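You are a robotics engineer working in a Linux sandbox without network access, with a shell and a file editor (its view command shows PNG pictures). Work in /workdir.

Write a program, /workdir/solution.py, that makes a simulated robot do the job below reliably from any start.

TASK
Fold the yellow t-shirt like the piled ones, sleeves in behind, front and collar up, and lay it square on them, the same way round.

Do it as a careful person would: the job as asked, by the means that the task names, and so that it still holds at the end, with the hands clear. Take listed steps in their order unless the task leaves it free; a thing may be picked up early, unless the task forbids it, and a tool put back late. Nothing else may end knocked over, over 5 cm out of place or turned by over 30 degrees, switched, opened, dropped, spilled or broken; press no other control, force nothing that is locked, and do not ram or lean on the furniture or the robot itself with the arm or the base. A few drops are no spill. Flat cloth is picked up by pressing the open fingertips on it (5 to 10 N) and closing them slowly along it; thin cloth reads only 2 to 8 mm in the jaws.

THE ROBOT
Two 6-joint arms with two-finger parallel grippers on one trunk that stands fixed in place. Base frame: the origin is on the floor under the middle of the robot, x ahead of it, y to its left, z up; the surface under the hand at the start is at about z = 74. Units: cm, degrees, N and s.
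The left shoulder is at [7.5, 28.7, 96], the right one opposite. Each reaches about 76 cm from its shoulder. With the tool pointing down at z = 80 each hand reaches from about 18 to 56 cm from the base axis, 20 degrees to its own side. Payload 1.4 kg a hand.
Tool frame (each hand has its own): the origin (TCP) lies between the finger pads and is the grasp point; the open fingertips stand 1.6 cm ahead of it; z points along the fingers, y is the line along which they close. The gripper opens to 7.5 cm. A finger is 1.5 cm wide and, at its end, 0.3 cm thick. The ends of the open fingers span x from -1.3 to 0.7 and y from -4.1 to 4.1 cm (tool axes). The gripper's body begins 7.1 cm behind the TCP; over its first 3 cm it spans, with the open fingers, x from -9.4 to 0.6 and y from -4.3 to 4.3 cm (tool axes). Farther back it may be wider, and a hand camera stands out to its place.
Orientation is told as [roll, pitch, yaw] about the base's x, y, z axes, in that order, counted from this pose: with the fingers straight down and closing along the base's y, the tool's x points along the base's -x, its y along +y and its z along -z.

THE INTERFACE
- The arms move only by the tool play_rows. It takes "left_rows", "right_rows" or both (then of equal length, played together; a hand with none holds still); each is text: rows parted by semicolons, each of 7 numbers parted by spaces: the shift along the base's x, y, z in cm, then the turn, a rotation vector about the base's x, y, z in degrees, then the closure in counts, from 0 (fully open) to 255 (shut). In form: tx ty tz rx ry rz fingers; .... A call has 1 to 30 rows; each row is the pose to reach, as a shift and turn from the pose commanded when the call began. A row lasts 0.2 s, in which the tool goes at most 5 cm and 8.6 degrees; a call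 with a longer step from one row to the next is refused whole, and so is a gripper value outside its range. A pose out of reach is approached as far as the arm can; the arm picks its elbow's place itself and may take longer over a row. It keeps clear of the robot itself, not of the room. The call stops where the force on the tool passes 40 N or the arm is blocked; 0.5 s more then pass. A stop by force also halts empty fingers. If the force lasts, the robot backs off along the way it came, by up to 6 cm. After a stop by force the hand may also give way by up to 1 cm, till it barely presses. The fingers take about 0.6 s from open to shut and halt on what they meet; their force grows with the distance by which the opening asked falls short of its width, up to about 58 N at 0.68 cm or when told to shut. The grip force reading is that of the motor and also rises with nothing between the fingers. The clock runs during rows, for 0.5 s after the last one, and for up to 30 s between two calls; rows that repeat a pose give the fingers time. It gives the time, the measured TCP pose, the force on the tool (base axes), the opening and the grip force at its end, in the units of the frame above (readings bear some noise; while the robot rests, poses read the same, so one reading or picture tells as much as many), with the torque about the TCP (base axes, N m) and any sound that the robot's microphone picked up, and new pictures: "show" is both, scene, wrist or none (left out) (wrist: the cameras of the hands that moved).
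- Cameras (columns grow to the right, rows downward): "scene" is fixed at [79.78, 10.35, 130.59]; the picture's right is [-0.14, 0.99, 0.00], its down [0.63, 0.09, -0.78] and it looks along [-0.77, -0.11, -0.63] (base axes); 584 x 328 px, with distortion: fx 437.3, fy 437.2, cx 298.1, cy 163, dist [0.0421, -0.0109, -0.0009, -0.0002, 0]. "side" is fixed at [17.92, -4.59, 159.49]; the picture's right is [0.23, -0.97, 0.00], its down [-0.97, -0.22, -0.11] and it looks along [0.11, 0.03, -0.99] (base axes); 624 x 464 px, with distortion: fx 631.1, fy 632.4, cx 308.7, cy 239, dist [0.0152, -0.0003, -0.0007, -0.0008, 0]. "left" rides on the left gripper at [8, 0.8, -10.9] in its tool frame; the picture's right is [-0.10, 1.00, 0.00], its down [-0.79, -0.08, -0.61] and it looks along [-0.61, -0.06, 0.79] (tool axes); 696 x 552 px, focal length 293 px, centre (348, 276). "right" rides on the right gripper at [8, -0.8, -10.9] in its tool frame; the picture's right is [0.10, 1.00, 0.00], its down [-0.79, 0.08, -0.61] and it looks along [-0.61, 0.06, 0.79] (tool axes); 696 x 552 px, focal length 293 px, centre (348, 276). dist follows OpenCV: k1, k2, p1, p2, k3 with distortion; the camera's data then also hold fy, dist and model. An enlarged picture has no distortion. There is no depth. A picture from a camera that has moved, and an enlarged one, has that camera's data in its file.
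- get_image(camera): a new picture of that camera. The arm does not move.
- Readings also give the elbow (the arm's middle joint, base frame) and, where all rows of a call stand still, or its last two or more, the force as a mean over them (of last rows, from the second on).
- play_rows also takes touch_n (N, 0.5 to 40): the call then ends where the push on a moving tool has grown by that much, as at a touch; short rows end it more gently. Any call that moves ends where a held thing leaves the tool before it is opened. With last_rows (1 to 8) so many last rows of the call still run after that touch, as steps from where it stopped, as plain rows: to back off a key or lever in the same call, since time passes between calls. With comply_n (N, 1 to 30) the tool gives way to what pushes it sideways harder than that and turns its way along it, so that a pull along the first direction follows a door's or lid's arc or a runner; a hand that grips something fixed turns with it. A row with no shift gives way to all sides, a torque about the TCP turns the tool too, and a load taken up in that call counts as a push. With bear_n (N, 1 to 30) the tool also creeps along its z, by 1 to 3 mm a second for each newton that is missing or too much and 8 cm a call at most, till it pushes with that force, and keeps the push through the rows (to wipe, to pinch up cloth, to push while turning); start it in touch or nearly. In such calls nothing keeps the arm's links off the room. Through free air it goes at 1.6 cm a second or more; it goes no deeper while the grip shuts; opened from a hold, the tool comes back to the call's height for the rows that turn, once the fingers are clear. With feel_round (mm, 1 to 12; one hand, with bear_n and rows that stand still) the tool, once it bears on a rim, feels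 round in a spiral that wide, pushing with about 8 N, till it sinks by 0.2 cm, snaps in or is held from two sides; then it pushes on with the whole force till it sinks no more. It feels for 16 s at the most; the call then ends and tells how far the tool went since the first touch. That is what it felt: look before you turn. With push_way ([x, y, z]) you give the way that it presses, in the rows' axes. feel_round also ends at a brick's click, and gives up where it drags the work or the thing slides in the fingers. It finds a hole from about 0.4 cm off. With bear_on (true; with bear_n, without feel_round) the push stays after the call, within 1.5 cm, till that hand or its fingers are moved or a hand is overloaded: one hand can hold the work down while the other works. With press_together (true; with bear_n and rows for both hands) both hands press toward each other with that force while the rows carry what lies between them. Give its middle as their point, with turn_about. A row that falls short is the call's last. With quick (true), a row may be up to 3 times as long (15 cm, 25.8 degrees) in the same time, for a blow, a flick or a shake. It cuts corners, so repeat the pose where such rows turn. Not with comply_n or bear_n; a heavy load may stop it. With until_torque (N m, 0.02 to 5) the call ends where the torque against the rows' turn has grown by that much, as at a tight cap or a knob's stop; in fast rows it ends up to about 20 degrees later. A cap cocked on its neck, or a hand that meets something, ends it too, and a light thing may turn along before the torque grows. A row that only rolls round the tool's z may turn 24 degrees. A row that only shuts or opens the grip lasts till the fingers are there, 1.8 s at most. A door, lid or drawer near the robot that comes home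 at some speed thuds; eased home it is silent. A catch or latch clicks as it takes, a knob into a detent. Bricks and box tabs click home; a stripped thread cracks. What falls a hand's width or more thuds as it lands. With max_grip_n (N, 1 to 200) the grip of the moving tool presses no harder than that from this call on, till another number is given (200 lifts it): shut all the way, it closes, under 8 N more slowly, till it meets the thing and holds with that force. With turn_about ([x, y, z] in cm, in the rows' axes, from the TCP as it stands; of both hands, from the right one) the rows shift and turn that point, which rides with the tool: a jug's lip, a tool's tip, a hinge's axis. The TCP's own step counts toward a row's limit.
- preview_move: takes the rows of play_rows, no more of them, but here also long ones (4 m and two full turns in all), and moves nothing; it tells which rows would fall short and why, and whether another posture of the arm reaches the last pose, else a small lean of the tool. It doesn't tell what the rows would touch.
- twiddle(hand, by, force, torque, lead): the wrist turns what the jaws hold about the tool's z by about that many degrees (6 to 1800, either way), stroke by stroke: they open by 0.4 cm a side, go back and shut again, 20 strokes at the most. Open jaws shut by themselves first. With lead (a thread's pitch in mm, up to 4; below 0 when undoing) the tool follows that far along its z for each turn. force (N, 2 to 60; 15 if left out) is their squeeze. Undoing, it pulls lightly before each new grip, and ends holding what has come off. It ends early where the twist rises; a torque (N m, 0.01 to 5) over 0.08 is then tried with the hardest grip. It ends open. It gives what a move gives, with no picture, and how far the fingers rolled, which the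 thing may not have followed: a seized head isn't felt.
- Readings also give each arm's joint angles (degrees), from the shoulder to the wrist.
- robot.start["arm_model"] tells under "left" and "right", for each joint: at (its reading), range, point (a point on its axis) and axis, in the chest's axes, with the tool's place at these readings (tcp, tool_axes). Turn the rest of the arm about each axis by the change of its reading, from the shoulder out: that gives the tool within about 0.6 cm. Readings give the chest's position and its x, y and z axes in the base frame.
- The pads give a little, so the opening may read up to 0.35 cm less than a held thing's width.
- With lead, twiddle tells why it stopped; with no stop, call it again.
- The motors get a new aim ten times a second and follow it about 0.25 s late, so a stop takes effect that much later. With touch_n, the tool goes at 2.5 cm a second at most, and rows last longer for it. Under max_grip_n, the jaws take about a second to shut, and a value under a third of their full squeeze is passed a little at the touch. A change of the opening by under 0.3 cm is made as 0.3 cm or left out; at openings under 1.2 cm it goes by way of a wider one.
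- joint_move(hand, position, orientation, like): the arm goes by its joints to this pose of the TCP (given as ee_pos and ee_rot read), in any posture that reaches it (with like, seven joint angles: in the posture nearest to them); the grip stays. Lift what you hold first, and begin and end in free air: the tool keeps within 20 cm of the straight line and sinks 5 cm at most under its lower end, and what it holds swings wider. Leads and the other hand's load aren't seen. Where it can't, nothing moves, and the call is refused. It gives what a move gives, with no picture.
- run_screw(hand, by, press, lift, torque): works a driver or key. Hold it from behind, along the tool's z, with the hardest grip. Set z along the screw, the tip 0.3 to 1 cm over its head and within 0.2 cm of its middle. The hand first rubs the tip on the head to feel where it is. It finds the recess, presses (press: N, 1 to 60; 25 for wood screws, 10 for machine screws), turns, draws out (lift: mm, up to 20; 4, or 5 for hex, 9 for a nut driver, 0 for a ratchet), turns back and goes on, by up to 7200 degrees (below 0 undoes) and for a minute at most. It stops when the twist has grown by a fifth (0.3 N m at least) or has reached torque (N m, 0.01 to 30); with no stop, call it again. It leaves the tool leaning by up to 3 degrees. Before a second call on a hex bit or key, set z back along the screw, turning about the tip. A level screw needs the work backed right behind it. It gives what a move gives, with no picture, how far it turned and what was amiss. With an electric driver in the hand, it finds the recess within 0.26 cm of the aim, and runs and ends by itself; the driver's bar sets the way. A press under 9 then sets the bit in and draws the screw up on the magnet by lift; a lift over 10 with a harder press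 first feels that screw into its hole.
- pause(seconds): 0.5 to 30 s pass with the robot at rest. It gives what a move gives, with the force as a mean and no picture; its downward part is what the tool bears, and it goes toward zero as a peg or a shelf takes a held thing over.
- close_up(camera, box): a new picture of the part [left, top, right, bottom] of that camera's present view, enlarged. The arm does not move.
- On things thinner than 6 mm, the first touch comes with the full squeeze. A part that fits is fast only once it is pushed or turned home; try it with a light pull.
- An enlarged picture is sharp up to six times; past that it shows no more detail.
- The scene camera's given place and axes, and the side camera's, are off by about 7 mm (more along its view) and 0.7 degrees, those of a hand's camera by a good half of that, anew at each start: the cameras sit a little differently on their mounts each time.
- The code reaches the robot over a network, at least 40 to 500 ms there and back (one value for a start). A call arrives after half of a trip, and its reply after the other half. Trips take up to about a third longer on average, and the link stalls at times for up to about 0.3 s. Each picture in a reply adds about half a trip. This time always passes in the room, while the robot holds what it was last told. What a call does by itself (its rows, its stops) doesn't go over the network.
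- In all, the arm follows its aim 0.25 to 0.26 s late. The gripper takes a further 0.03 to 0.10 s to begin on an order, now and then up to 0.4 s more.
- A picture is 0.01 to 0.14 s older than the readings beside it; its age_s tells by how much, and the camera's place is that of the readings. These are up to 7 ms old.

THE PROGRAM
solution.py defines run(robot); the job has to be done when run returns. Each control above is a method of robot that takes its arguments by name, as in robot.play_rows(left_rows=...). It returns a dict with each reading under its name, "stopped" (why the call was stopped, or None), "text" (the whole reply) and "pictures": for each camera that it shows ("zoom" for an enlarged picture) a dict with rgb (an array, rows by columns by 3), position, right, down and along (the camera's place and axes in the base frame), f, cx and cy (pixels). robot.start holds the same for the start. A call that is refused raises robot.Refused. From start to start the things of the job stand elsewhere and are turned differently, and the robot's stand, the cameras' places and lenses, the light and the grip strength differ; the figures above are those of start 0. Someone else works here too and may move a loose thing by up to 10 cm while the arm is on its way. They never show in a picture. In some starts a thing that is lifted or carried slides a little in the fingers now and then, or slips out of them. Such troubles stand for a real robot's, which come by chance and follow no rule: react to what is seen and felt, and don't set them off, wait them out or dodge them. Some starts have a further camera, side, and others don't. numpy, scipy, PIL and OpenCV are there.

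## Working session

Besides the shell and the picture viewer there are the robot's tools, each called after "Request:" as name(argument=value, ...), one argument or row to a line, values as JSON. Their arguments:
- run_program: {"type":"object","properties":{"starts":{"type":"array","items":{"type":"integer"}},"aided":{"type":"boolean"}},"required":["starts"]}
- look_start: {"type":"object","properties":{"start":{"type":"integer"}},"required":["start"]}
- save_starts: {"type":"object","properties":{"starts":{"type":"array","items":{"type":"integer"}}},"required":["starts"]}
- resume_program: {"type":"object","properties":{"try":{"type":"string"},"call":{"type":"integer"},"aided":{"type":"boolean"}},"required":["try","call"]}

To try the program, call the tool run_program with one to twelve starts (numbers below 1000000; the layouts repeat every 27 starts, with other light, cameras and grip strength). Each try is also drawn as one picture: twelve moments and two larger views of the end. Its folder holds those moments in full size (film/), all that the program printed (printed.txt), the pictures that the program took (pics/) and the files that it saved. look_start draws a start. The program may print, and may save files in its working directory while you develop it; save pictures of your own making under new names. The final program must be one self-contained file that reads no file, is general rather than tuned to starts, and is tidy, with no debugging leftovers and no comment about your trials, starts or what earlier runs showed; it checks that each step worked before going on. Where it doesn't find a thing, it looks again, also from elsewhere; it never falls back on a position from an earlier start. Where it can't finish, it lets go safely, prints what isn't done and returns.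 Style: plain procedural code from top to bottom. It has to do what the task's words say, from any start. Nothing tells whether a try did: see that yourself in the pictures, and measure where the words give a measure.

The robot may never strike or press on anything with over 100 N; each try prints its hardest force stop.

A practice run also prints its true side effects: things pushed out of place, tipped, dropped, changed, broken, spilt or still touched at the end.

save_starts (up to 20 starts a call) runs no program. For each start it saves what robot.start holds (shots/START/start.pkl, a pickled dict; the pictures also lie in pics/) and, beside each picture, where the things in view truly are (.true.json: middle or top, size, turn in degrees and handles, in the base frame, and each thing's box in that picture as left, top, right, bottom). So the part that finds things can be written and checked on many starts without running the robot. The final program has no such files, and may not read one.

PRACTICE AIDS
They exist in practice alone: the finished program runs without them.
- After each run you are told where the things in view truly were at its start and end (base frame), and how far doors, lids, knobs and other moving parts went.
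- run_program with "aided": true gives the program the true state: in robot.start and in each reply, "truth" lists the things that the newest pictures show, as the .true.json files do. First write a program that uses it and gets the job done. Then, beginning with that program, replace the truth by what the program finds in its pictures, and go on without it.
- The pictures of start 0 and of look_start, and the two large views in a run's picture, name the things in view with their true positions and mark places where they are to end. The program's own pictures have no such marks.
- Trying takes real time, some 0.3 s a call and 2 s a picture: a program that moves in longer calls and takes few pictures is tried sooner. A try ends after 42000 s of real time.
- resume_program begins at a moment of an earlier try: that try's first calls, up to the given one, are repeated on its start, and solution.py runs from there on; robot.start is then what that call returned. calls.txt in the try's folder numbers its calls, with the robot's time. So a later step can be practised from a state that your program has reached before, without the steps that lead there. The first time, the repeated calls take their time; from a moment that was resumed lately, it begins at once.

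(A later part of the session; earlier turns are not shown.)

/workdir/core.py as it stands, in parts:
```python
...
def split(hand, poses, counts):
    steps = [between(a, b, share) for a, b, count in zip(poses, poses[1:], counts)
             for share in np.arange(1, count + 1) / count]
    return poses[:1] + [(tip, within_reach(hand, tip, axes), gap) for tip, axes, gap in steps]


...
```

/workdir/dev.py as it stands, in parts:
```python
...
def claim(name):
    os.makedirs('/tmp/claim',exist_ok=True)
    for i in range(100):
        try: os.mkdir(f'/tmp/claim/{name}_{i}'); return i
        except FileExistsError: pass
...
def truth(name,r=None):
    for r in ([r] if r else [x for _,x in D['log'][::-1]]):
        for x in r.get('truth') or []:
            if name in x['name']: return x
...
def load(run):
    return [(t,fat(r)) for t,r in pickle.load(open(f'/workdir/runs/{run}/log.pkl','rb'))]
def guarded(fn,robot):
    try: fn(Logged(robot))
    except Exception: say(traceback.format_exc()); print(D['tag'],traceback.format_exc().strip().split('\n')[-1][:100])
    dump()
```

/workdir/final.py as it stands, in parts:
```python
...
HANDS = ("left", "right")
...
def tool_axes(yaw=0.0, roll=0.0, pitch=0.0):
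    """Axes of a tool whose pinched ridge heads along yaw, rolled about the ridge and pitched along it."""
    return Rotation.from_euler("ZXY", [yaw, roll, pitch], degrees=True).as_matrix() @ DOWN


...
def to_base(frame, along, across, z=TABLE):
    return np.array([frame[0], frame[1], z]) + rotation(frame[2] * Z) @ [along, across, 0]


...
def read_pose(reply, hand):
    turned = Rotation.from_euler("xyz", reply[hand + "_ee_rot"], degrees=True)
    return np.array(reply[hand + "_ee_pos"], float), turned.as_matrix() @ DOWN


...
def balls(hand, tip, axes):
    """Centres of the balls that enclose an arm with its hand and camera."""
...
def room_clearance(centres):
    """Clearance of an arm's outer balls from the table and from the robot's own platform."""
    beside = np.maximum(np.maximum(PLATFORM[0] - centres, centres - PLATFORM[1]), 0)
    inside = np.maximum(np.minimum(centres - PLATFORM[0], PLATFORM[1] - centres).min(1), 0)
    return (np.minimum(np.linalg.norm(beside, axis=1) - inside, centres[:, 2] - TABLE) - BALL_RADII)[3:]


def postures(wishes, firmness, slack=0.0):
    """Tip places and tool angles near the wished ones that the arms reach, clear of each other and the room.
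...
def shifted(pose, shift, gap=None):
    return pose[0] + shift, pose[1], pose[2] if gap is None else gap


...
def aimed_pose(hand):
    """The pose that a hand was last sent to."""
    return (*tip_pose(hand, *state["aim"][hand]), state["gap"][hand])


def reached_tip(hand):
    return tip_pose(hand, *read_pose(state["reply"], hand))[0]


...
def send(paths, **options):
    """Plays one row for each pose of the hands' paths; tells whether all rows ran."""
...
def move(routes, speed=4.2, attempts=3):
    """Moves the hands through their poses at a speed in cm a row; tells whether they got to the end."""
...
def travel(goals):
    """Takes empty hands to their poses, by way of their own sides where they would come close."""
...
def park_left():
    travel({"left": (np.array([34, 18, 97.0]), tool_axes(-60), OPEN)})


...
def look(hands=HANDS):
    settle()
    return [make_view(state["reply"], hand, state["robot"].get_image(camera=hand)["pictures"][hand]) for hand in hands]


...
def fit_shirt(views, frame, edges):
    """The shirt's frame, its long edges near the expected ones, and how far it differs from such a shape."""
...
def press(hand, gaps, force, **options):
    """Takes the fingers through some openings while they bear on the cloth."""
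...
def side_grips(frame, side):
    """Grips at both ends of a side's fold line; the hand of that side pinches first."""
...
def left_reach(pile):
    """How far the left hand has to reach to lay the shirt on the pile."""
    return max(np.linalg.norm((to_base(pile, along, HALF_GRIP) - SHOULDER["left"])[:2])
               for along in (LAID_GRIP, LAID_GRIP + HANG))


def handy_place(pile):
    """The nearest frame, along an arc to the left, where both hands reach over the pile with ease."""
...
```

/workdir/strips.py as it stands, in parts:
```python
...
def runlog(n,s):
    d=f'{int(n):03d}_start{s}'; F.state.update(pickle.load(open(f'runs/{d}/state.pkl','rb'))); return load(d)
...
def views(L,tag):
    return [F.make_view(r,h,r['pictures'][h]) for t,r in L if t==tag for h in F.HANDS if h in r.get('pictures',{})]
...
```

```bash
cd /workdir && cat > plat.py <<'E'
import pickle,re,numpy as np,final as F,collections
np.set_printoptions(precision=1,suppress=True,linewidth=170)
S=[]; C=collections.Counter()
for s in (13,16,0,27):
    for h,P,A,ang,t in pickle.load(open(f'runs/019_start{s}/prev.pkl','rb')):
        m=re.findall(r'row (\d+): ([a-zA-Z\' ]+)',t)
        if not m: C[h,'free']+=1; S.append((h,False,P[-1],A,ang)); continue
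        r,why=min((int(a),b) for a,b in m); C[h,why,r>1]+=1
        if 'body' in why and r>1: S.append((h,True,(P[r-1]+P[r-2])/2,A,ang))
if __name__=='__main__':
    print(C)
    for hand in F.HANDS:
        for hit in (True,False):
            R=[F.room_clearance(F.balls(h,p,A)+[0,0,0]) for h,c,p,A,_ in S if h==hand and c==hit]
            if R:
                R=np.array(R); print(hand,hit,len(R),np.percentile(R.min(1),[0,10,50,90,100]))
                for b in range(R.shape[1]):
                    m=R.argmin(1)==b
                    if m.any(): print('   ball',b+3,m.sum(),np.percentile(R[m,b],[0,10,50,90,100]))
E
python3 plat.py
```

```text
Counter({('right', "the arm would meet the robot's body", True): 716, ('left', "the arm would meet the robot's body", True): 646, ('left', 'the arm would meet the other arm', True): 14, ('left', 'free'): 3})
left True 646 [-2.6 -1.8  1.5  3.6  4.7]
   ball 12 92 [-0.8  1.   2.2  3.2  3.7]
   ball 14 371 [-2.6 -2.  -0.3  2.4  3.5]
   ball 15 183 [-0.7  2.7  3.4  4.2  4.7]
left False 3 [2.8 2.8 2.8 2.9 2.9]
   ball 14 2 [2.8 2.8 2.9 2.9 2.9]
   ball 15 1 [2.8 2.8 2.8 2.8 2.8]
right True 716 [-2.7  0.8  2.8  3.9  5. ]
   ball 7 1 [-1. -1. -1. -1. -1.]
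   ball 9 14 [1.1 1.4 2.1 3.1 3.6]
   ball 10 236 [-1.5  0.   2.   3.3  4. ]
   ball 12 87 [-0.6  0.2  1.7  3.1  4.1]
   ball 15 378 [-2.7  2.2  3.3  4.3  5. ]
```

```bash
cd /workdir && cat > plat2.py <<'E'
from plat import *
from scipy.optimize import least_squares
H=[(h,p,A) for h,c,p,A,_ in S if c]
B=np.array([np.vstack([F.balls(h,p,A)[3:],p-1.6*A[:,2]]) for h,p,A in H]); R0=np.r_[F.BALL_RADII[3:],1.5]
def dist(c,xf,zt):
    dx,dz=c[...,0]-xf,c[...,2]-zt
    return np.hypot(np.maximum(dx,0),np.maximum(dz,0))+np.minimum(np.maximum(dx,dz),0)
def f(g): return np.r_[(dist(B,g[0],g[1])-R0-g[2:]).min(1),1.0*(g[2:]-g[2:].mean())]
r=least_squares(f,np.r_[16.3,85,np.full(len(R0),2.)],loss='soft_l1',f_scale=.5); e=f(r.x)[:len(B)]
print(r.x,np.percentile(e,[0,3,10,50,90,97,100]),np.bincount((dist(B,*r.x[:2])-R0-r.x[2:]).argmin(1)))
def g(x): return (dist(B,x[0],x[1])-R0).min(1)
r=least_squares(g,[16.3,85],loss='soft_l1'); print(r.x,np.percentile(g(r.x),[0,3,10,50,90,97,100]))
T=np.array([p for h,p,A in H]); an=np.array([a for h,c,p,A,a in S if c]); hs=np.array([h for h,_,_ in H])
for h in F.HANDS:
    m=(hs==h)&(T[:,2]<82)
    o=np.argsort(T[m,0])[:14]; print(h); print(np.c_[T[m][o],an[m][o]])
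E
python3 plat2.py; python3 - <<'E'
import pickle,numpy as np
L=pickle.load(open('/workdir/layouts.pkl','rb')); print(type(L)); 
import json
out=[]
for n in range(27):
    th={}
    for c in ('left','right','scene','side'):
        try:
            for t in json.load(open(f'/workdir/shots/{n}/pics/000_{c}.true.json'))['things']: th[t['name']]=t
        except FileNotFoundError: pass
    B=th['folded blue t-shirt']; Y=th['yellow t-shirt']; c=np.array(Y['own_corners']); hem=c[:2,:2].mean(0); d=np.array(Y['neck'][:2])-hem
    print(n,B['centre'][:2],B['yaw']+90,'tipx',round(B['centre'][0]-7.4*np.cos(np.radians(B['yaw']+90))-4.5*abs(np.sin(np.radians(B['yaw']+90))),1),'shirt',hem.round(1),round(np.degrees(np.arctan2(d[1],d[0]))))
E
```

```text
[23.5 90.9 -6.2 -6.2 -6.2 -6.2 -7.2 -6.2 -6.3 -6.3 -6.2 -6.3 -5.8 -8.9 -4.5 -4.8] [-5.8 -1.8 -1.   0.   0.9  1.4  2.5] [  0   0   0   0   1   0   4 200   0  94  40  57 535 431]
[18.4 85.3] [-5.5 -4.  -3.1  0.1  1.2  1.7  2.6]
left
[[  19.1  -20.8   79.   -70.   -42.8  -34.9]
 [  19.1  -20.    81.4  -64.1  -37.7  -32.7]
 [  19.1  -19.9   81.6 -111.3  -41.8  -60.3]
 [  19.1  -23.9   79.   -75.1  -44.5  -41.1]
 [  19.1  -19.6   81.7 -123.2  -22.9  -63.7]
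 [  19.7  -19.7   79.7 -103.2  -34.3  -54.1]
 [  19.7  -16.2   81.4  -71.9  -33.7  -42.7]
 [  19.7  -28.3   81.   -75.6  -33.9  -43.3]
 [  19.7  -16.1   80.5  -85.5  -32.   -52. ]
 [  19.7  -21.8   81.7  -66.   -32.7  -25.8]
 [  19.7  -24.7   80.9 -102.2  -23.8  -61.4]
 [  19.7  -18.2   79.1 -105.4  -34.8  -49.3]
 [  19.7  -23.1   79.7 -105.3  -11.2  -51.5]
 [  19.7  -28.    80.2 -124.5    5.5  -59.3]]
right
[[ 13.7 -41.6  79.2 -38.2 -20.9  16.3]
 [ 14.3 -41.8  80.3 -34.9   2.9  18.3]
 [ 14.3 -41.7  81.5 -37.8  -5.1  15.2]
 [ 14.3 -41.5  79.5 -34.4   6.9  27.2]
 [ 18.5 -27.1  79.5 -34.4 -32.   14. ]
 [ 18.5 -30.3  81.5 -33.4 -20.6  21.4]
 [ 18.5 -21.9  79.2 -31.6   0.9  20.3]
 [ 18.5 -40.4  79.8 -32.9   5.2  25.3]
 [ 18.5 -30.   81.4 -32.7 -16.2  17.6]
 [ 18.5 -41.1  79.4 -40.5 -20.   24.1]
 [ 18.5 -24.5  79.6 -43.   18.3  55.3]
 [ 18.5 -33.7  79.7 -40.7 -34.1  19.7]
 [ 18.5 -35.2  79.6 -30.1 -28.9  12.9]
 [ 19.1 -40.8  80.6 -44.8  -2.4  23.1]]
<class 'list'>
0 [37.0, -39.2] 24.0 tipx 28.4 shirt [20.1  4.6] 2
1 [33.4, -41.2] 25.0 tipx 24.8 shirt [19.4  3.9] -3
2 [30.3, -39.5] 26.0 tipx 21.7 shirt [21.   0.6] 3
3 [38.0, -43.0] 28.0 tipx 29.4 shirt [18.4 -0.9] 3
4 [42.8, -34.1] 11.0 tipx 34.7 shirt [25.7  8.1] 8
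5 [38.4, -31.8] 4.0 tipx 30.7 shirt [20.7 16. ] -6
6 [39.5, -39.1] 1.0 tipx 32.0 shirt [17.7  3.4] -3
7 [40.0, -42.8] 9.0 tipx 32.0 shirt [25.5 -0.6] 3
8 [38.2, -43.9] 34.0 tipx 29.5 shirt [21.4  0.4] -6
9 [40.6, -34.9] 5.0 tipx 32.8 shirt [19.6  7.2] 2
10 [36.1, -40.7] 0.0 tipx 28.7 shirt [32.8  0.1] 0
11 [32.7, -44.8] -6.0 tipx 24.9 shirt [20.9 -3.9] 6
12 [43.2, -41.2] 30.0 tipx 34.5 shirt [24.7  2.2] -1
13 [25.2, -32.8] 6.0 tipx 17.4 shirt [20.6  5. ] 0
14 [36.4, -40.0] -27.0 tipx 27.8 shirt [21.  -1.5] 14
15 [42.1, -49.3] 22.0 tipx 33.6 shirt [21. -6.] 0
16 [27.8, -30.3] 21.0 tipx 19.3 shirt [19.6  9.2] 3
17 [34.4, -38.4] -2.0 tipx 26.8 shirt [23.2  7. ] -6
18 [32.9, -37.8] 18.0 tipx 24.5 shirt [22.7  4.6] 3
19 [32.9, -33.1] 38.0 tipx 24.3 shirt [21.1  5.8] 12
20 [33.5, -26.7] -31.0 tipx 24.8 shirt [21.9 11.8] 7
21 [40.1, -42.6] -28.0 tipx 31.5 shirt [22.  -5.7] 13
22 [36.9, -35.7] 15.0 tipx 28.6 shirt [27.8  2.2] 8
23 [40.2, -34.3] 10.0 tipx 32.1 shirt [23.5  6.7] 4
24 [35.1, -40.5] 15.0 tipx 26.8 shirt [22.4  1.4] 8
25 [44.1, -41.9] -5.0 tipx 36.3 shirt [22.3  2.3] -2
26 [38.7, -46.8] 10.0 tipx 30.6 shirt [20.2 -3.8] 2
```

```bash
cd /workdir && cut -c1-200 runs/015_start3/solution.py | head -60; for r in 009 010 011 012 013 014; do d=$(ls -d runs/${r}_* | head -1); echo "== $d"; grep -n -i "pile\|drag" $d/solution.py | cut -c1-160 | head -5; done
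```

```text
import sys; sys.path.insert(0,'/workdir')
from wrap import *
def tp(): return np.array([np.r_[truth(c)['centre'],truth(c)['yaw']+90] for c in('blue','red')]).ravel()
def main(robot):
    F.state.update(robot=robot, reply=robot.start, errors={h: np.zeros(18) for h in HANDS},aim={h: F.read_pose(robot.start,h) for h in HANDS}, gap={h:F.OPEN for h in HANDS})
    frame,views=F.survey()
    F.travel({'left':(np.array([34,15,97.]),F.tool_axes(-60),F.OPEN)})
    home=F.find_pile([v for v in views if v['hand']=='right']); say('T0',tp(),home)
    goal=F.handy_place(home); say('goal',goal,F.push_line(home,goal,-1)); tag('slide1')
    F.slide(home,goal,-1); pile=F.fit_pile(F.pile_views(goal))[0]; say('T1',tp(),pile)
    say('back',F.push_line(pile,home,1)); tag('slide2')
    F.slide(pile,home,1); pile=F.fit_pile(F.pile_views(home))[0]; say('T2',tp(),pile)
def run(robot): guarded(main,robot)
== runs/009_start0
4:# side roll, drag2, half gap, half v, half drag, half roll
33:def fold(frame,s,line,drag,roll,n,spin=0,gap=4,H=14.5):
41:    held={**plan,**solo}; we=-gap/2+drag; route=[]; mid=(grips['left']+grips['right'])/2
42:    inward=min(.9*H,max(.9*H-(drag-3),2))
50:    o=mid+turn(Z,spin)@(to_base(frame,0,0)-mid)+out*drag
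== runs/010_start0
4:K='F1 F2 taper d2 H2 nearscale hgap hv stretch inplane hdrag'.split()
34:def fold(frame,s,line,taper,drag,H,scale,n,gap=4,roll=25):
42:    held={**plan,**solo}; we=-gap/2+drag; route=[]; span=np.linalg.norm(grips[near]-grips[far])
53:    o=to_base(frame,0,0)+out*drag
55:def carry(frame,edges,pile,gap,v,drag,stretch,inplane,roll=20):
== runs/011_start0
17:    pile,_=fit_pile(views[1::2])
19:    for n,side,line,height,drag in ((1,-1,P['F1'],23.7-P['F1'],np.clip(to_base(frame,20,0)[1]+4,6,13)),(2,1,P['F2'],14.3,6)):
20:        grips,route,frame=plan_side_fold(frame,side,line,height,drag)
27:    tag('pile'); pile,miss=fit_pile(pile_views(pile))
28:    B=truth('blue'); say('pile',pile,np.percentile(abs(miss),[50,90]),B['centre'],B['yaw']+90)
== runs/012_start0
17:    pile,_=fit_pile(views[1::2])
19:    for n,side,line,height,drag in ((1,-1,P['F1'],23.7-P['F1'],np.clip(to_base(frame,20,0)[1]+4,6,13)),(2,1,P['F2'],14.3,6)):
20:        grips,route,frame=plan_side_fold(frame,side,line,height,drag)
27:    tag('pile'); pile,miss=fit_pile(pile_views(pile))
28:    B=truth('blue'); say('pile',pile,np.percentile(abs(miss),[50,90]),B['centre'],B['yaw']+90)
== runs/013_start0
== runs/014_start10
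8:    B=truth('blue'); pile=np.r_[B['centre'][:2],B['yaw']+90]
9:    tag('pat'); A=F.tool_axes(pile[2]-90,0,35)
11:        p=F.to_base(pile,-5.5,v,F.PILE_TOP+1)
13:    tag('patted'); F.pile_views(pile)
```

```bash
cd /workdir && cat > solution.py <<'E'
import sys; sys.path.insert(0,'/workdir')
from wrap import *
def tp(): return np.array([np.r_[truth(c)['centre'],truth(c)['yaw']+90] for c in('blue','red')]).ravel()
def main(robot):
    k=claim('m'); S=F.state
    S.update(robot=robot, reply=robot.start, errors={h: np.zeros(18) for h in HANDS},aim={h: F.read_pose(robot.start,h) for h in HANDS}, gap={h:F.OPEN for h in HANDS})
    F.park_left(); F.travel({'right':(np.array([36,-30,98.]),F.tool_axes(-20),7.5)}); F.look(['right'])
    for force in ((3,9),(6,15))[k%2]:
        t=tp(); pile=np.r_[t[:2],t[3]]; A=F.tool_axes(0,0,0)
        top=F.to_base(pile,0,0,F.PILE_TOP)
        F.move({'right':[(top+6*F.Z,A,7.5),(top+.8*F.Z,A,7.5)]})
        for _ in range(2): F.press('right',[7.5]*4,force)
        tip,A,_=F.aimed_pose('right'); a=F.reached_tip('right')
        F.send({'right':[(tip+d*F.X,A,7.5) for d in np.r_[np.linspace(.5,4.5,9),4.5]]},bear_n=force,push_way=[0,0,-1]); b=F.reached_tip('right')
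        F.move({'right':[F.shifted(F.aimed_pose('right'),4*F.Z),(np.array([36,-30,98.]),F.tool_axes(-20),7.5)]}); F.look(['right'])
        print(force,b-a,tp()-t)
def run(robot): guarded(main,robot)
E
echo ok
```

```text
ok
```

Request:
run_program(
  starts=[13,16,40,43],
  aided=true,
)

```text
start 13: the program ran to its end; ended at 34 s after 18 calls; force stops 0; side effects: none; picture: runs/020_start13/film.png
truly, at the start (base frame, cm): yellow t-shirt middle [41.1, 5.0, 74.2], its own corners (two of the hem, then the upper outer ends) [[20.5, 20.0, 74.2], [20.7, -10.1, 74.2], [51.3, -17.9, 74.3], [51.0, 28.1, 74.3]], the middle of its top edge [59.1, 5.1, 74.2], 100% lying open; folded blue t-shirt middle [25.2, -32.8, 77.0], turned -84.0 degrees; folded red t-shirt middle [25.8, -32.0, 75.0], turned -87.0 degrees; washing basket middle [46.8, 49.8, 77.5], turned -90.0 degrees
truly, at the end (base frame, cm): yellow t-shirt middle [41.1, 5.0, 74.2], its own corners (two of the hem, then the upper outer ends) [[20.5, 20.0, 74.2], [20.7, -10.1, 74.2], [51.3, -17.9, 74.3], [51.0, 28.1, 74.3]], the middle of its top edge [59.1, 5.1, 74.2], 100% lying open; folded blue t-shirt middle [30.0, -32.8, 77.0], turned -91.0 degrees; folded red t-shirt middle [30.4, -32.3, 75.0], turned -94.0 degrees; washing basket middle [46.8, 49.8, 77.5], turned -90.0 degrees
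6 [ 3.28  0.04 -0.34] [ 2.9  0.1  0.  -5.   2.8 -0.2  0.  -4. ]
15 [0.88 0.03 0.12] [ 1.9 -0.1  0.  -2.   1.8 -0.1  0.  -3. ]

start 16: the program ran to its end; ended at 37 s after 18 calls; force stops 0; side effects: none; picture: runs/020_start16/film.png
truly, at the start (base frame, cm): yellow t-shirt middle [40.1, 10.1, 74.2], its own corners (two of the hem, then the upper outer ends) [[18.9, 24.2, 74.2], [20.3, -5.8, 74.2], [51.2, -12.4, 74.3], [49.1, 33.6, 74.3]], the middle of its top edge [58.1, 10.9, 74.2], 100% lying open; folded blue t-shirt middle [27.8, -30.3, 77.0], turned -69.0 degrees; folded red t-shirt middle [28.0, -29.2, 75.0], turned -71.0 degrees; washing basket middle [46.8, 49.8, 77.5], turned -90.0 degrees
truly, at the end (base frame, cm): yellow t-shirt middle [40.1, 10.1, 74.2], its own corners (two of the hem, then the upper outer ends) [[18.9, 24.2, 74.2], [20.3, -5.8, 74.2], [51.2, -12.4, 74.3], [49.1, 33.6, 74.3]], the middle of its top edge [58.1, 10.9, 74.2], 100% lying open; folded blue t-shirt middle [32.5, -30.0, 77.0], turned -77.0 degrees; folded red t-shirt middle [32.8, -29.1, 75.0], turned -80.0 degrees; washing basket middle [46.8, 49.8, 77.5], turned -90.0 degrees
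6 [ 3.32  0.04 -0.27] [ 2.6  0.3  0.  -8.   2.7  0.1  0.  -9. ]
15 [ 0.9  -0.01  0.14] [2.1 0.  0.  0.  2.1 0.  0.  0. ]

start 40: the program ran to its end; ended at 33 s after 18 calls; force stops 0; side effects: none; picture: runs/020_start40/film.png
truly, at the start (base frame, cm): yellow t-shirt middle [41.1, 5.0, 74.2], its own corners (two of the hem, then the upper outer ends) [[20.5, 20.0, 74.2], [20.7, -10.1, 74.2], [51.3, -17.9, 74.3], [51.0, 28.1, 74.3]], the middle of its top edge [59.1, 5.1, 74.2], 100% lying open; folded blue t-shirt middle [25.2, -32.8, 77.0], turned -84.0 degrees; folded red t-shirt middle [25.8, -32.0, 75.0], turned -87.0 degrees
truly, at the end (base frame, cm): yellow t-shirt middle [41.1, 5.0, 74.2], its own corners (two of the hem, then the upper outer ends) [[20.5, 20.0, 74.2], [20.7, -10.1, 74.2], [51.3, -17.9, 74.3], [51.0, 28.1, 74.3]], the middle of its top edge [59.1, 5.1, 74.2], 100% lying open; folded blue t-shirt middle [29.3, -32.4, 77.0], turned -96.0 degrees; folded red t-shirt middle [29.6, -32.0, 75.0], turned -98.0 degrees; washing basket middle [46.8, 49.8, 77.5], turned -90.0 degrees
3 [ 3.88  0.06 -0.48] [ 1.7  0.2  0.  -6.   1.5 -0.1  0.  -6. ]
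9 [ 2.52  0.17 -0.19] [ 2.4  0.2  0.  -6.   2.3  0.1  0.  -5. ]

start 43: the program ran to its end; ended at 31 s after 18 calls; force stops 0; side effects: none; picture: runs/020_start43/film.png
truly, at the start (base frame, cm): yellow t-shirt middle [40.1, 10.1, 74.2], its own corners (two of the hem, then the upper outer ends) [[18.9, 24.2, 74.2], [20.3, -5.8, 74.2], [51.2, -12.4, 74.3], [49.1, 33.6, 74.3]], the middle of its top edge [58.1, 11.0, 74.2], 100% lying open; folded blue t-shirt middle [27.8, -30.3, 77.0], turned -69.0 degrees; folded red t-shirt middle [28.0, -29.2, 75.0], turned -71.0 degrees; washing basket middle [46.8, 49.8, 77.5], turned -90.0 degrees
truly, at the end (base frame, cm): yellow t-shirt middle [40.1, 10.1, 74.2], its own corners (two of the hem, then the upper outer ends) [[18.9, 24.2, 74.2], [20.3, -5.8, 74.2], [51.2, -12.4, 74.3], [49.1, 33.6, 74.3]], the middle of its top edge [58.1, 11.0, 74.2], 100% lying open; folded blue t-shirt middle [30.9, -30.2, 77.0], turned -70.0 degrees; folded red t-shirt middle [31.0, -29.2, 75.0], turned -73.0 degrees; washing basket middle [46.8, 49.8, 77.5], turned -90.0 degrees
3 [ 4.05  0.02 -0.58] [ 0.5  0.1  0.  -1.   0.5  0.   0.  -1. ]
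9 [ 2.02  0.02 -0.03] [ 2.6  0.   0.   0.   2.5  0.   0.  -1. ]
```

```bash
cd /workdir && cat > plat2.py <<'E'
from plat import *
from scipy.optimize import least_squares
H=[(h,p,A) for h,c,p,A,_ in S if c]
EX=np.array([[0,0,1.],[-2.8,4,-11],[-2.8,-4,-11]])
B=np.array([np.vstack([F.balls(h,p,A)[3:],p-1.6*A[:,2]+EX[:1]@A.T]) for h,p,A in H]); R0=np.r_[F.BALL_RADII[3:],.8]
def dist(c,xf,zt,ye,zb=60):
    lo=np.array([-20,-ye,zb]); hi=np.array([xf,ye,zt]); d=np.maximum(lo-c,c-hi)
    return np.linalg.norm(np.maximum(d,0),axis=-1)+np.minimum(d.max(-1),0)
def f(g): return np.r_[(dist(B,*g[:3])-R0-g[3:]).min(1),.7*(g[3:]-2.3),2*(g[0]-16),2*(g[1]-85)]
r=least_squares(f,np.r_[16.3,85,38,np.full(len(R0),2.)],loss='soft_l1',f_scale=.5); e=f(r.x)[:len(B)]
print(r.x,np.percentile(e,[0,3,10,50,90,97,100]),np.bincount((dist(B,*r.x[:3])-R0-r.x[3:]).argmin(1)))
for R in (R0,np.r_[R0[:-3],.7,2.9,.8],np.r_[R0[:-3],1,3.2,1]):
    def g(x): return (dist(B,*x[:3])-R-x[3]).min(1)
    r=least_squares(g,[16.3,85,38,2],loss='soft_l1'); print(r.x,np.percentile(g(r.x),[0,3,10,50,90,97,100]))
print(R0)
E
python3 plat2.py
```

```text
[19.3 86.9 43.6  2.3  2.3  2.3 -0.5 -2.4  2.  -1.7 -1.6  0.8 -1.7 -1.7 -4.7 -0.2 -0.3] [-4.8 -1.9 -1.   0.1  0.8  1.3  2.6] [  0   0   0   1   1   1   3 176   8 116  20  58 605 373]
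[23.9 90.3 46.7 -5.3] [-4.8 -4.  -2.7  0.1  1.2  1.7  3. ]
[ 46.3 113.6  69.5 -27.6] [-3.3 -1.8 -1.1  0.   0.9  1.3  2.6]
[23.6 91.3 47.  -5.6] [-3.5 -2.2 -1.6  0.1  1.   1.3  2.3]
[4.5 4.5 4.5 5.5 4.5 4.  3.5 3.5 3.5 3.5 1.5 2.7 2.5 0.8]
```

```bash
cd /workdir && cat >> plat2.py <<'E'
print('---')
def f(g): return np.r_[(dist(B,*g[:4])-R0-g[4:]).min(1),.5*(g[4:]-2.3),3*(g[0]-16),3*(g[1]-85)]
for zb in (79,81,83):
  for cam in (2,-8):
    x0=np.r_[16.3,85,39,zb,np.full(len(R0),2.)]; x0[4+11]=cam
    r=least_squares(f,x0,loss='soft_l1',f_scale=.5); e=f(r.x)[:len(B)]
    print(round(r.cost),r.x,np.percentile(e,[0,3,10,50,90,97,100]),np.bincount((dist(B,*r.x[:4])-R0-r.x[4:]).argmin(1)))
T=np.array([p for h,p,A in H]); an=np.array([a for h,c,p,A,a in S if c]); hs=np.array([h for h,_,_ in H])
for h in F.HANDS:
    m=(hs==h)&(T[:,2]<82)&(T[:,1]>-36)&(T[:,1]<-22)&(an[:,1]>-8)
    o=np.argsort(T[m,0])[:10]; print(h); print(np.c_[T[m][o],an[m][o],e[m][o]])
E
python3 plat2.py | sed -n '/---/,$p'
```

```text
---
231 [19.5 87.  44.2 80.   2.3  2.3  2.3 -0.9 -2.7  1.6 -2.1 -1.8  0.2 -2.1 -1.8 -4.8 -0.4 -0.5] [-4.9 -1.8 -1.   0.   0.8  1.3  2.8] [  0   0   0   3   1   1   3 181   2 108  36  43 607 377]
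232 [19.4 87.  43.6 78.2  2.3  2.3  2.3 -0.8 -2.5  1.7 -1.9 -1.7  0.5 -1.8 -1.8 -4.8 -0.3 -0.4] [-4.8 -1.9 -1.   0.1  0.8  1.4  2.7] [  0   0   0   3   1   1   3 176   4 119  26  53 608 368]
212 [21.9 88.3 46.2 84.1  2.3  2.3  2.2 -1.4 -5.7 -1.1 -4.3 -3.8 -2.5 -3.8 -2.7 -4.4 -2.5 -2. ] [-2.4 -1.3 -0.8 -0.   0.8  1.4  3.3] [  0   0   0   9   1   1   2 151   7 142  68  36 674 271]
230 [19.8 87.2 44.1 79.8  2.3  2.3  2.3  0.3 -2.5  1.6 -2.  -2.1  1.5 -2.8 -2.  -5.1 -0.7 -0.7] [-4.7 -1.8 -1.   0.1  0.8  1.3  2.9] [  0   0   0   7   1   1   0 182 157  32   7  41 530 404]
231 [19.6 87.  44.3 80.   2.3  2.3  2.3 -0.9 -2.7  1.5 -2.1 -1.9  0.2 -2.1 -1.8 -4.9 -0.5 -0.5] [-4.9 -1.8 -1.   0.   0.8  1.3  2.8] [  0   0   0   3   1   1   3 183   2 100  39  42 610 378]
217 [19.5 86.7 43.8 78.1  2.3  2.3  2.3 -0.6 -5.5  2.3  2.3 -2.7  1.9 -3.  -1.8 -4.8 -0.4 -0.4] [-4.8 -1.6 -1.   0.   0.7  1.1  2. ] [  0   0   0   3   0   0 231   2 141   5   3  49 529 399]
left
[[  19.7  -25.2   80.8 -129.9    7.   -59.1    0.1]
 [  19.7  -28.    80.2 -124.5    5.5  -59.3    0.1]
 [  20.3  -33.9   81.8 -112.7    2.6  -59.3    0.4]
 [  20.3  -22.6   81.1 -120.8    2.3  -52.1    0.6]
 [  20.3  -26.9   82.  -107.3   -0.2  -56.     0.1]
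 [  20.3  -25.    79.8 -107.8   -2.8  -49.1    0.1]
 [  20.9  -27.8   80.1 -110.8    4.8  -55.3    0.6]
 [  20.9  -23.6   80.1 -127.     8.8  -48.6    1.2]
 [  21.5  -25.8   80.8  -83.9   -6.9  -32.4    0.1]
 [  21.5  -25.9   80.2 -117.1    5.8  -35.6    0.9]]
right
[[ 18.5 -24.5  79.6 -43.   18.3  55.3  -1.1]
 [ 19.1 -35.5  80.9 -35.4  -2.8  31.6  -0.5]
 [ 19.1 -25.9  79.2 -34.1  -1.6  34.1  -0.5]
 [ 19.1 -25.9  81.7 -42.4  16.8  37.8  -0.9]
 [ 19.1 -28.9  81.  -45.1  -2.9  42.2  -0.5]
 [ 19.1 -29.8  81.1 -47.   -0.7  39.5  -0.5]
 [ 19.1 -30.4  81.1 -39.6  14.3  26.7  -1.4]
 [ 19.1 -34.3  81.6 -41.5  15.5  31.6  -1.2]
 [ 19.1 -29.6  81.4 -43.4   6.5  32.4  -0.7]
 [ 19.7 -31.1  80.1 -64.6   0.6  48.   -0.2]]
```

```bash
cd /workdir && grep -c "robot's body" runs/01[3-8]_*/trace.txt | grep -v ':0'; cat > tk.py <<'E'
import numpy as np, final as F, json, sys
np.set_printoptions(precision=0,suppress=True,linewidth=220,formatter={'float':lambda x:f'{x:4.0f}'})
F.state['errors']={h:np.zeros(18) for h in F.HANDS}
def layout(n):
    th={}
    for c in ('left','right','scene','side'):
        try:
            for t in json.load(open(f'/workdir/shots/{n}/pics/000_{c}.true.json'))['things']: th[t['name']]=t
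        except FileNotFoundError: pass
    B=th['folded blue t-shirt']; Y=th['yellow t-shirt']; c=np.array(Y['own_corners']); hem=c[:2,:2].mean(0); d=np.array(Y['neck'][:2])-hem
    return np.r_[hem,np.degrees(np.arctan2(d[1],d[0]))],np.r_[B['centre'][:2],B['yaw']+90]
RR=np.array([4.5,4.5,4.5,5.5,4.5,4,3.5,3.5,3.5,3.5,1.5,2.7,2.5,.8])+[2.3,2.3,2.3,-.9,-2.7,1.6,-2.1,-1.8,.2,-2.1,-1.8,-4.8,-.4,-.5]
def body(h,p,A):
    c=np.vstack([F.balls(h,p,A)[3:],p-.6*A[:,2]]); d=np.maximum(np.array([-20,-44.2,80])-c,c-[19.5,44.2,87])
    return (np.linalg.norm(np.maximum(d,0),axis=-1)+np.minimum(d.max(-1),0)-RR).min()
def ang(A): return F.Rotation.from_matrix(A@F.DOWN).as_euler('ZXY',degrees=True)
if __name__=='__main__':
  for xf in (16.3,17.6):
    F.PLATFORM=np.array([[-20,-42,60],[xf,42,85]])
    for n in (6,3,1,16,11):
        f,p=layout(n)
        for side in (-1,1):
            g=F.side_grips(f,side); h=min(F.HANDS,key=lambda h:g['pinch'][h][0][0]); t,a=g['pinch'][h]
            print(xf,n,side,h,t,a,g['aside'],'body %.1f'%body(h,t,F.tool_axes(*a)),'strain %.1f'%g['strain'])
E
python3 tk.py
```

```text
runs/018_start13/trace.txt:18
runs/018_start16/trace.txt:4
16.3 6 -1 left [  20   -4   74] [  -3   -0   13] [  -3   19    1] body -0.2 strain 1.1
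16.3 6 1 right [  21   13   74] [  -3    0   13] [  -3  -29   -6] body 0.6 strain 0.9
16.3 3 -1 left [  22   -9   74] [   3   -0   13] [   3   28   -4] body 1.3 strain 1.0
16.3 3 1 right [  21    9   74] [   3    0   13] [   3  -22   -0] body 0.4 strain 0.8
16.3 1 -1 left [  22   -4   74] [  -3   -0   13] [  -3   24   -0] body 1.4 strain 1.3
16.3 1 1 right [  23   13   74] [  -4    0   12] [  -3  -34   -9] body 2.3 strain 1.0
16.3 16 -1 right [  23    2   74] [   1    0   13] [   1    7   10] body 2.4 strain 1.5
16.3 16 1 right [  22   19   74] [ -13    0    9] [   3  -23   -8] body 1.0 strain 2.6
16.3 11 -1 left [  25  -11   74] [   8   -0    9] [   6   38  -11] body 3.4 strain 1.1
16.3 11 1 right [  23    6   74] [   6    0   12] [   6  -22    1] body 2.2 strain 1.2
17.6 6 -1 left [  20   -4   74] [  -3   -0   14] [  -3   20    2] body -0.1 strain 1.2
17.6 6 1 right [  21   13   74] [  -3    0   13] [  -3  -29   -6] body 0.6 strain 0.9
17.6 3 -1 left [  22   -9   74] [   3   -0   13] [   3   28   -4] body 1.3 strain 1.0
17.6 3 1 right [  21    9   74] [   3    0   13] [   3  -22   -0] body 0.4 strain 0.8
17.6 1 -1 left [  22   -4   74] [  -3   -0   12] [  -3   23   -0] body 1.4 strain 1.3
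17.6 1 1 right [  23   13   74] [  -4    0   13] [  -3  -35   -9] body 2.3 strain 1.0
17.6 16 -1 right [  23    2   74] [   1    0   13] [   1    6   10] body 2.4 strain 1.6
17.6 16 1 right [  22   19   74] [ -12    0    9] [   3  -23   -8] body 1.0 strain 2.6
17.6 11 -1 left [  25  -11   74] [   8   -0   12] [   6   41   -9] body 3.9 strain 1.2
17.6 11 1 right [  23    6   74] [   6    0   12] [   6  -23    1] body 2.3 strain 1.3
```

```bash
cd /workdir && cat > tk2.py <<'E'
from tk import *
F.PLATFORM=np.array([[-20,-42,60],[17.6,42,85]])
for n in (3,8,2,19,22,20):
    f,p=layout(n)
    if F.left_reach(p)>F.FULL_REACH: p=F.handy_place(p)
    print(n,p)
    for rp,fm in ((35,[.08,.1,.06]),(35,[.08,.04,.15]),(10,[.08,.1,.06]),(10,[.1,.06,.12])):
        o=''
        for rest,roll in ((18.6,0),(12.5,4),(5,14),(0,20)):
            tips={h:F.to_base(p,F.LAID_GRIP+rest,F.SIDE[h]*4.5,80.2+.9*rest) for h in F.HANDS}
            w={'left':(tips['left'],np.array([p[2]-90,roll,-69])),'right':(tips['right'],np.array([p[2]-90,roll,rp+27]))}
            r=F.postures(w,{h:fm for h in F.HANDS},slack=.8)[0]
            o+=f" | L{r['left'][1]-[p[2]-90,0,-42]} R{r['right'][1]-[p[2]-90,0,rp]}"
        print('  ',rp,o)
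E
python3 tk2.py
```

```text
3 [  35  -38   28]
   35  | L[  -0   -0  -27] R[ -25   20   -7] | L[  -0    4  -27] R[ -16   16   -9] | L[  -0   14  -27] R[  -9   18   -3] | L[ -12    8  -11] R[  -8   22    2]
   35  | L[  -0   -0  -27] R[ -30   42   19] | L[  -0    4  -27] R[ -31   39   18] | L[  -0   14  -27] R[ -29   35   16] | L[ -10   -7  -24] R[ -27   33   14]
   10  | L[  -0    0  -28] R[ -10   16   -2] | L[  -0    4  -27] R[  -6   11    5] | L[  -0   14  -27] R[  -3   15   17] | L[ -13    8  -12] R[  -2   21   23]
   10  | L[  -0   -0  -27] R[ -13   31   18] | L[  -0    4  -27] R[ -10   25   18] | L[  -0   14  -27] R[  -5   21   21] | L[ -10   -2  -21] R[  -2   21   24]
8 [  34  -37   34]
   35  | L[  -0   -0  -27] R[ -22   20  -12] | L[  -0    4  -27] R[ -14   16  -12] | L[  -3   13  -30] R[  -9   18   -5] | L[ -21    4  -11] R[  -8   21   -1]
   35  | L[  -0   -0  -27] R[ -33   43   18] | L[  -0    4  -27] R[ -33   39   16] | L[  -2   15  -27] R[ -32   35   14] | L[ -21   -9  -24] R[ -30   32   13]
   10  | L[  -0    0  -29] R[  -9   15   -4] | L[  -0    4  -27] R[  -6   11    3] | L[  -3   13  -30] R[  -3   15   16] | L[ -21    4  -11] R[  -2   21   21]
   10  | L[  -0   -0  -27] R[ -14   31   16] | L[  -0    4  -27] R[ -10   26   17] | L[  -3   12  -28] R[  -6   21   19] | L[ -19   -5  -19] R[  -3   21   22]
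2 [  30  -40   26]
   35  | L[  -0   -0  -27] R[ -21   19  -11] | L[  -0    4  -27] R[ -14   15  -11] | L[  -6   14  -28] R[  -8   17   -3] | L[ -24   -2  -11] R[  -6   20    2]
   35  | L[  -0   -0  -27] R[ -32   42   18] | L[  -0    4  -27] R[ -32   38   17] | L[  -6   15  -27] R[ -30   33   15] | L[ -26  -16  -22] R[ -27   27   13]
   10  | L[  -0    0  -28] R[  -8   14   -2] | L[  -0    4  -27] R[  -5   10    6] | L[  -6   14  -28] R[  -2   15   18] | L[ -24   -2  -12] R[  -1   20   24]
   10  | L[  -0   -0  -27] R[ -13   30   17] | L[  -0    4  -27] R[  -9   24   17] | L[  -6   14  -28] R[  -4   19   21] | L[ -24  -10  -16] R[  -2   20   24]
19 [  33  -33   38]
   35  | L[  -0   -0  -27] R[ -22   19   -9] | L[  -0    4  -27] R[ -14   15   -9] | L[  -9   15  -29] R[  -8   17   -2] | L[ -27    6   -7] R[  -7   21    2]
   35  | L[  -0   -0  -27] R[ -31   42   19] | L[  -0    4  -27] R[ -31   38   17] | L[  -9   17  -28] R[ -29   33   15] | L[ -28  -11  -23] R[ -26   30   14]
   10  | L[  -0    0  -28] R[  -9   15   -1] | L[  -0    4  -27] R[  -6   10    6] | L[  -9   15  -29] R[  -2   15   19] | L[ -27    6   -8] R[  -1   21   24]
   10  | L[  -0   -0  -27] R[ -12   29   18] | L[  -0    4  -27] R[  -9   24   18] | L[  -8   17  -28] R[  -4   19   21] | L[ -25   -5  -18] R[  -1   21   24]
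22 [  37  -36   15]
   35  | L[   0    0  -27] R[ -27   15    7] | L[  -0    4  -27] R[ -17   14    3] | L[  -0   14  -27] R[  -8   17    8] | L[  -5   18  -24] R[  -5   21   12]
   35  | L[   0    0  -27] R[ -23   37   22] | L[  -0    4  -27] R[ -22   33   21] | L[  -0   14  -27] R[ -19   31   20] | L[  -3   14  -24] R[ -16   28   20]
   10  | L[   0    0  -27] R[ -13   16    8] | L[  -0    4  -27] R[  -7   11   13] | L[  -0   14  -27] R[  -1   14   25] | L[  -5   18  -24] R[  -0   20   27]
   10  | L[   0    0  -27] R[ -10   26   21] | L[  -0    4  -27] R[  -6   20   22] | L[  -0   14  -27] R[  -1   16   26] | L[  -3   15  -24] R[  -0   20   27]
20 [  34  -27  -31]
   35  | L[  17    3  -44] R[  -0    0   27] | L[   4    5  -31] R[   0    4   27] | L[  -0   14  -27] R[  10   14   30] | L[   0   20  -24] R[  32   15   29]
   35  | L[  10   32  -28] R[  -0    0   27] | L[   3   12  -27] R[   0    4   27] | L[  -0   14  -27] R[  11   16   28] | L[   0   22  -25] R[  29    1   27]
   10  | L[  17    3  -44] R[  -0    0   27] | L[   4    5  -31] R[   0    4   27] | L[  -0   14  -27] R[   0   14   25] | L[  -0   20  -24] R[   3   13    1]
   10  | L[  14   25  -31] R[  -0    0   27] | L[   4   10  -28] R[   0    4   27] | L[  -0   14  -27] R[   0   13   26] | L[  -0   21  -24] R[   0   -1    7]
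```

```bash
cd /workdir && grep -c MOVED runs/01[3-8]_*/trace.txt | grep -v ':0'; cat > chk3.py <<'E'
import re
from strips import *
np.set_printoptions(precision=1,suppress=True,linewidth=220)
for s in (22,5,20,2,19,12,25,3,8,16,13):
    L=runlog(18,s); T=open(f'runs/018_start{s}/trace.txt').read()
    f0=np.array(re.findall(r'frame \[(.*?)\]',T)[0].split(),float); loc=re.findall(r'located \[(.*?)\] \[(.*?), (.*?)\] (\S+)',T)
    f1=np.array(loc[0][0].split(),float)
    a=F.fit_shirt(views(L,'survey')[-2:],f0+[0,-6,0],{-1:7.8,1:30})[2]
    b=F.fit_shirt(views(L,'after1')[-2:],f1+[0,3,0],{-1:-float(loc[0][1]),1:9.3})[2]
    print(s,'failed fold would read %.1f %.1f'%(a,b),'real',[l[3] for l in loc])
E
python3 chk3.py
```

```text
runs/014_start11/trace.txt:1
runs/014_start12/trace.txt:1
runs/014_start21/trace.txt:2
runs/014_start25/trace.txt:1
runs/014_start26/trace.txt:1
runs/014_start7/trace.txt:1
runs/014_start8/trace.txt:1
runs/016_start25/trace.txt:1
runs/016_start7/trace.txt:1
22 failed fold would read 4.1 4.1 real ['0.53', '0.57']
5 failed fold would read 5.2 5.1 real ['0.45', '0.59']
20 failed fold would read 6.1 4.5 real ['0.28', '0.66']
2 failed fold would read 5.3 3.7 real ['0.56', '0.78']
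19 failed fold would read 4.3 3.0 real ['0.31', '0.55']
12 failed fold would read 5.0 4.1 real ['0.42', '0.63']
25 failed fold would read 4.2 3.2 real ['0.4', '0.77']
3 failed fold would read 4.6 3.0 real ['0.32', '0.72']
8 failed fold would read 5.2 4.4 real ['0.25', '1.03']
16 failed fold would read 5.0 4.4 real ['0.38', '0.64']
13 failed fold would read 5.5 5.1 real ['0.37', '0.85']
```

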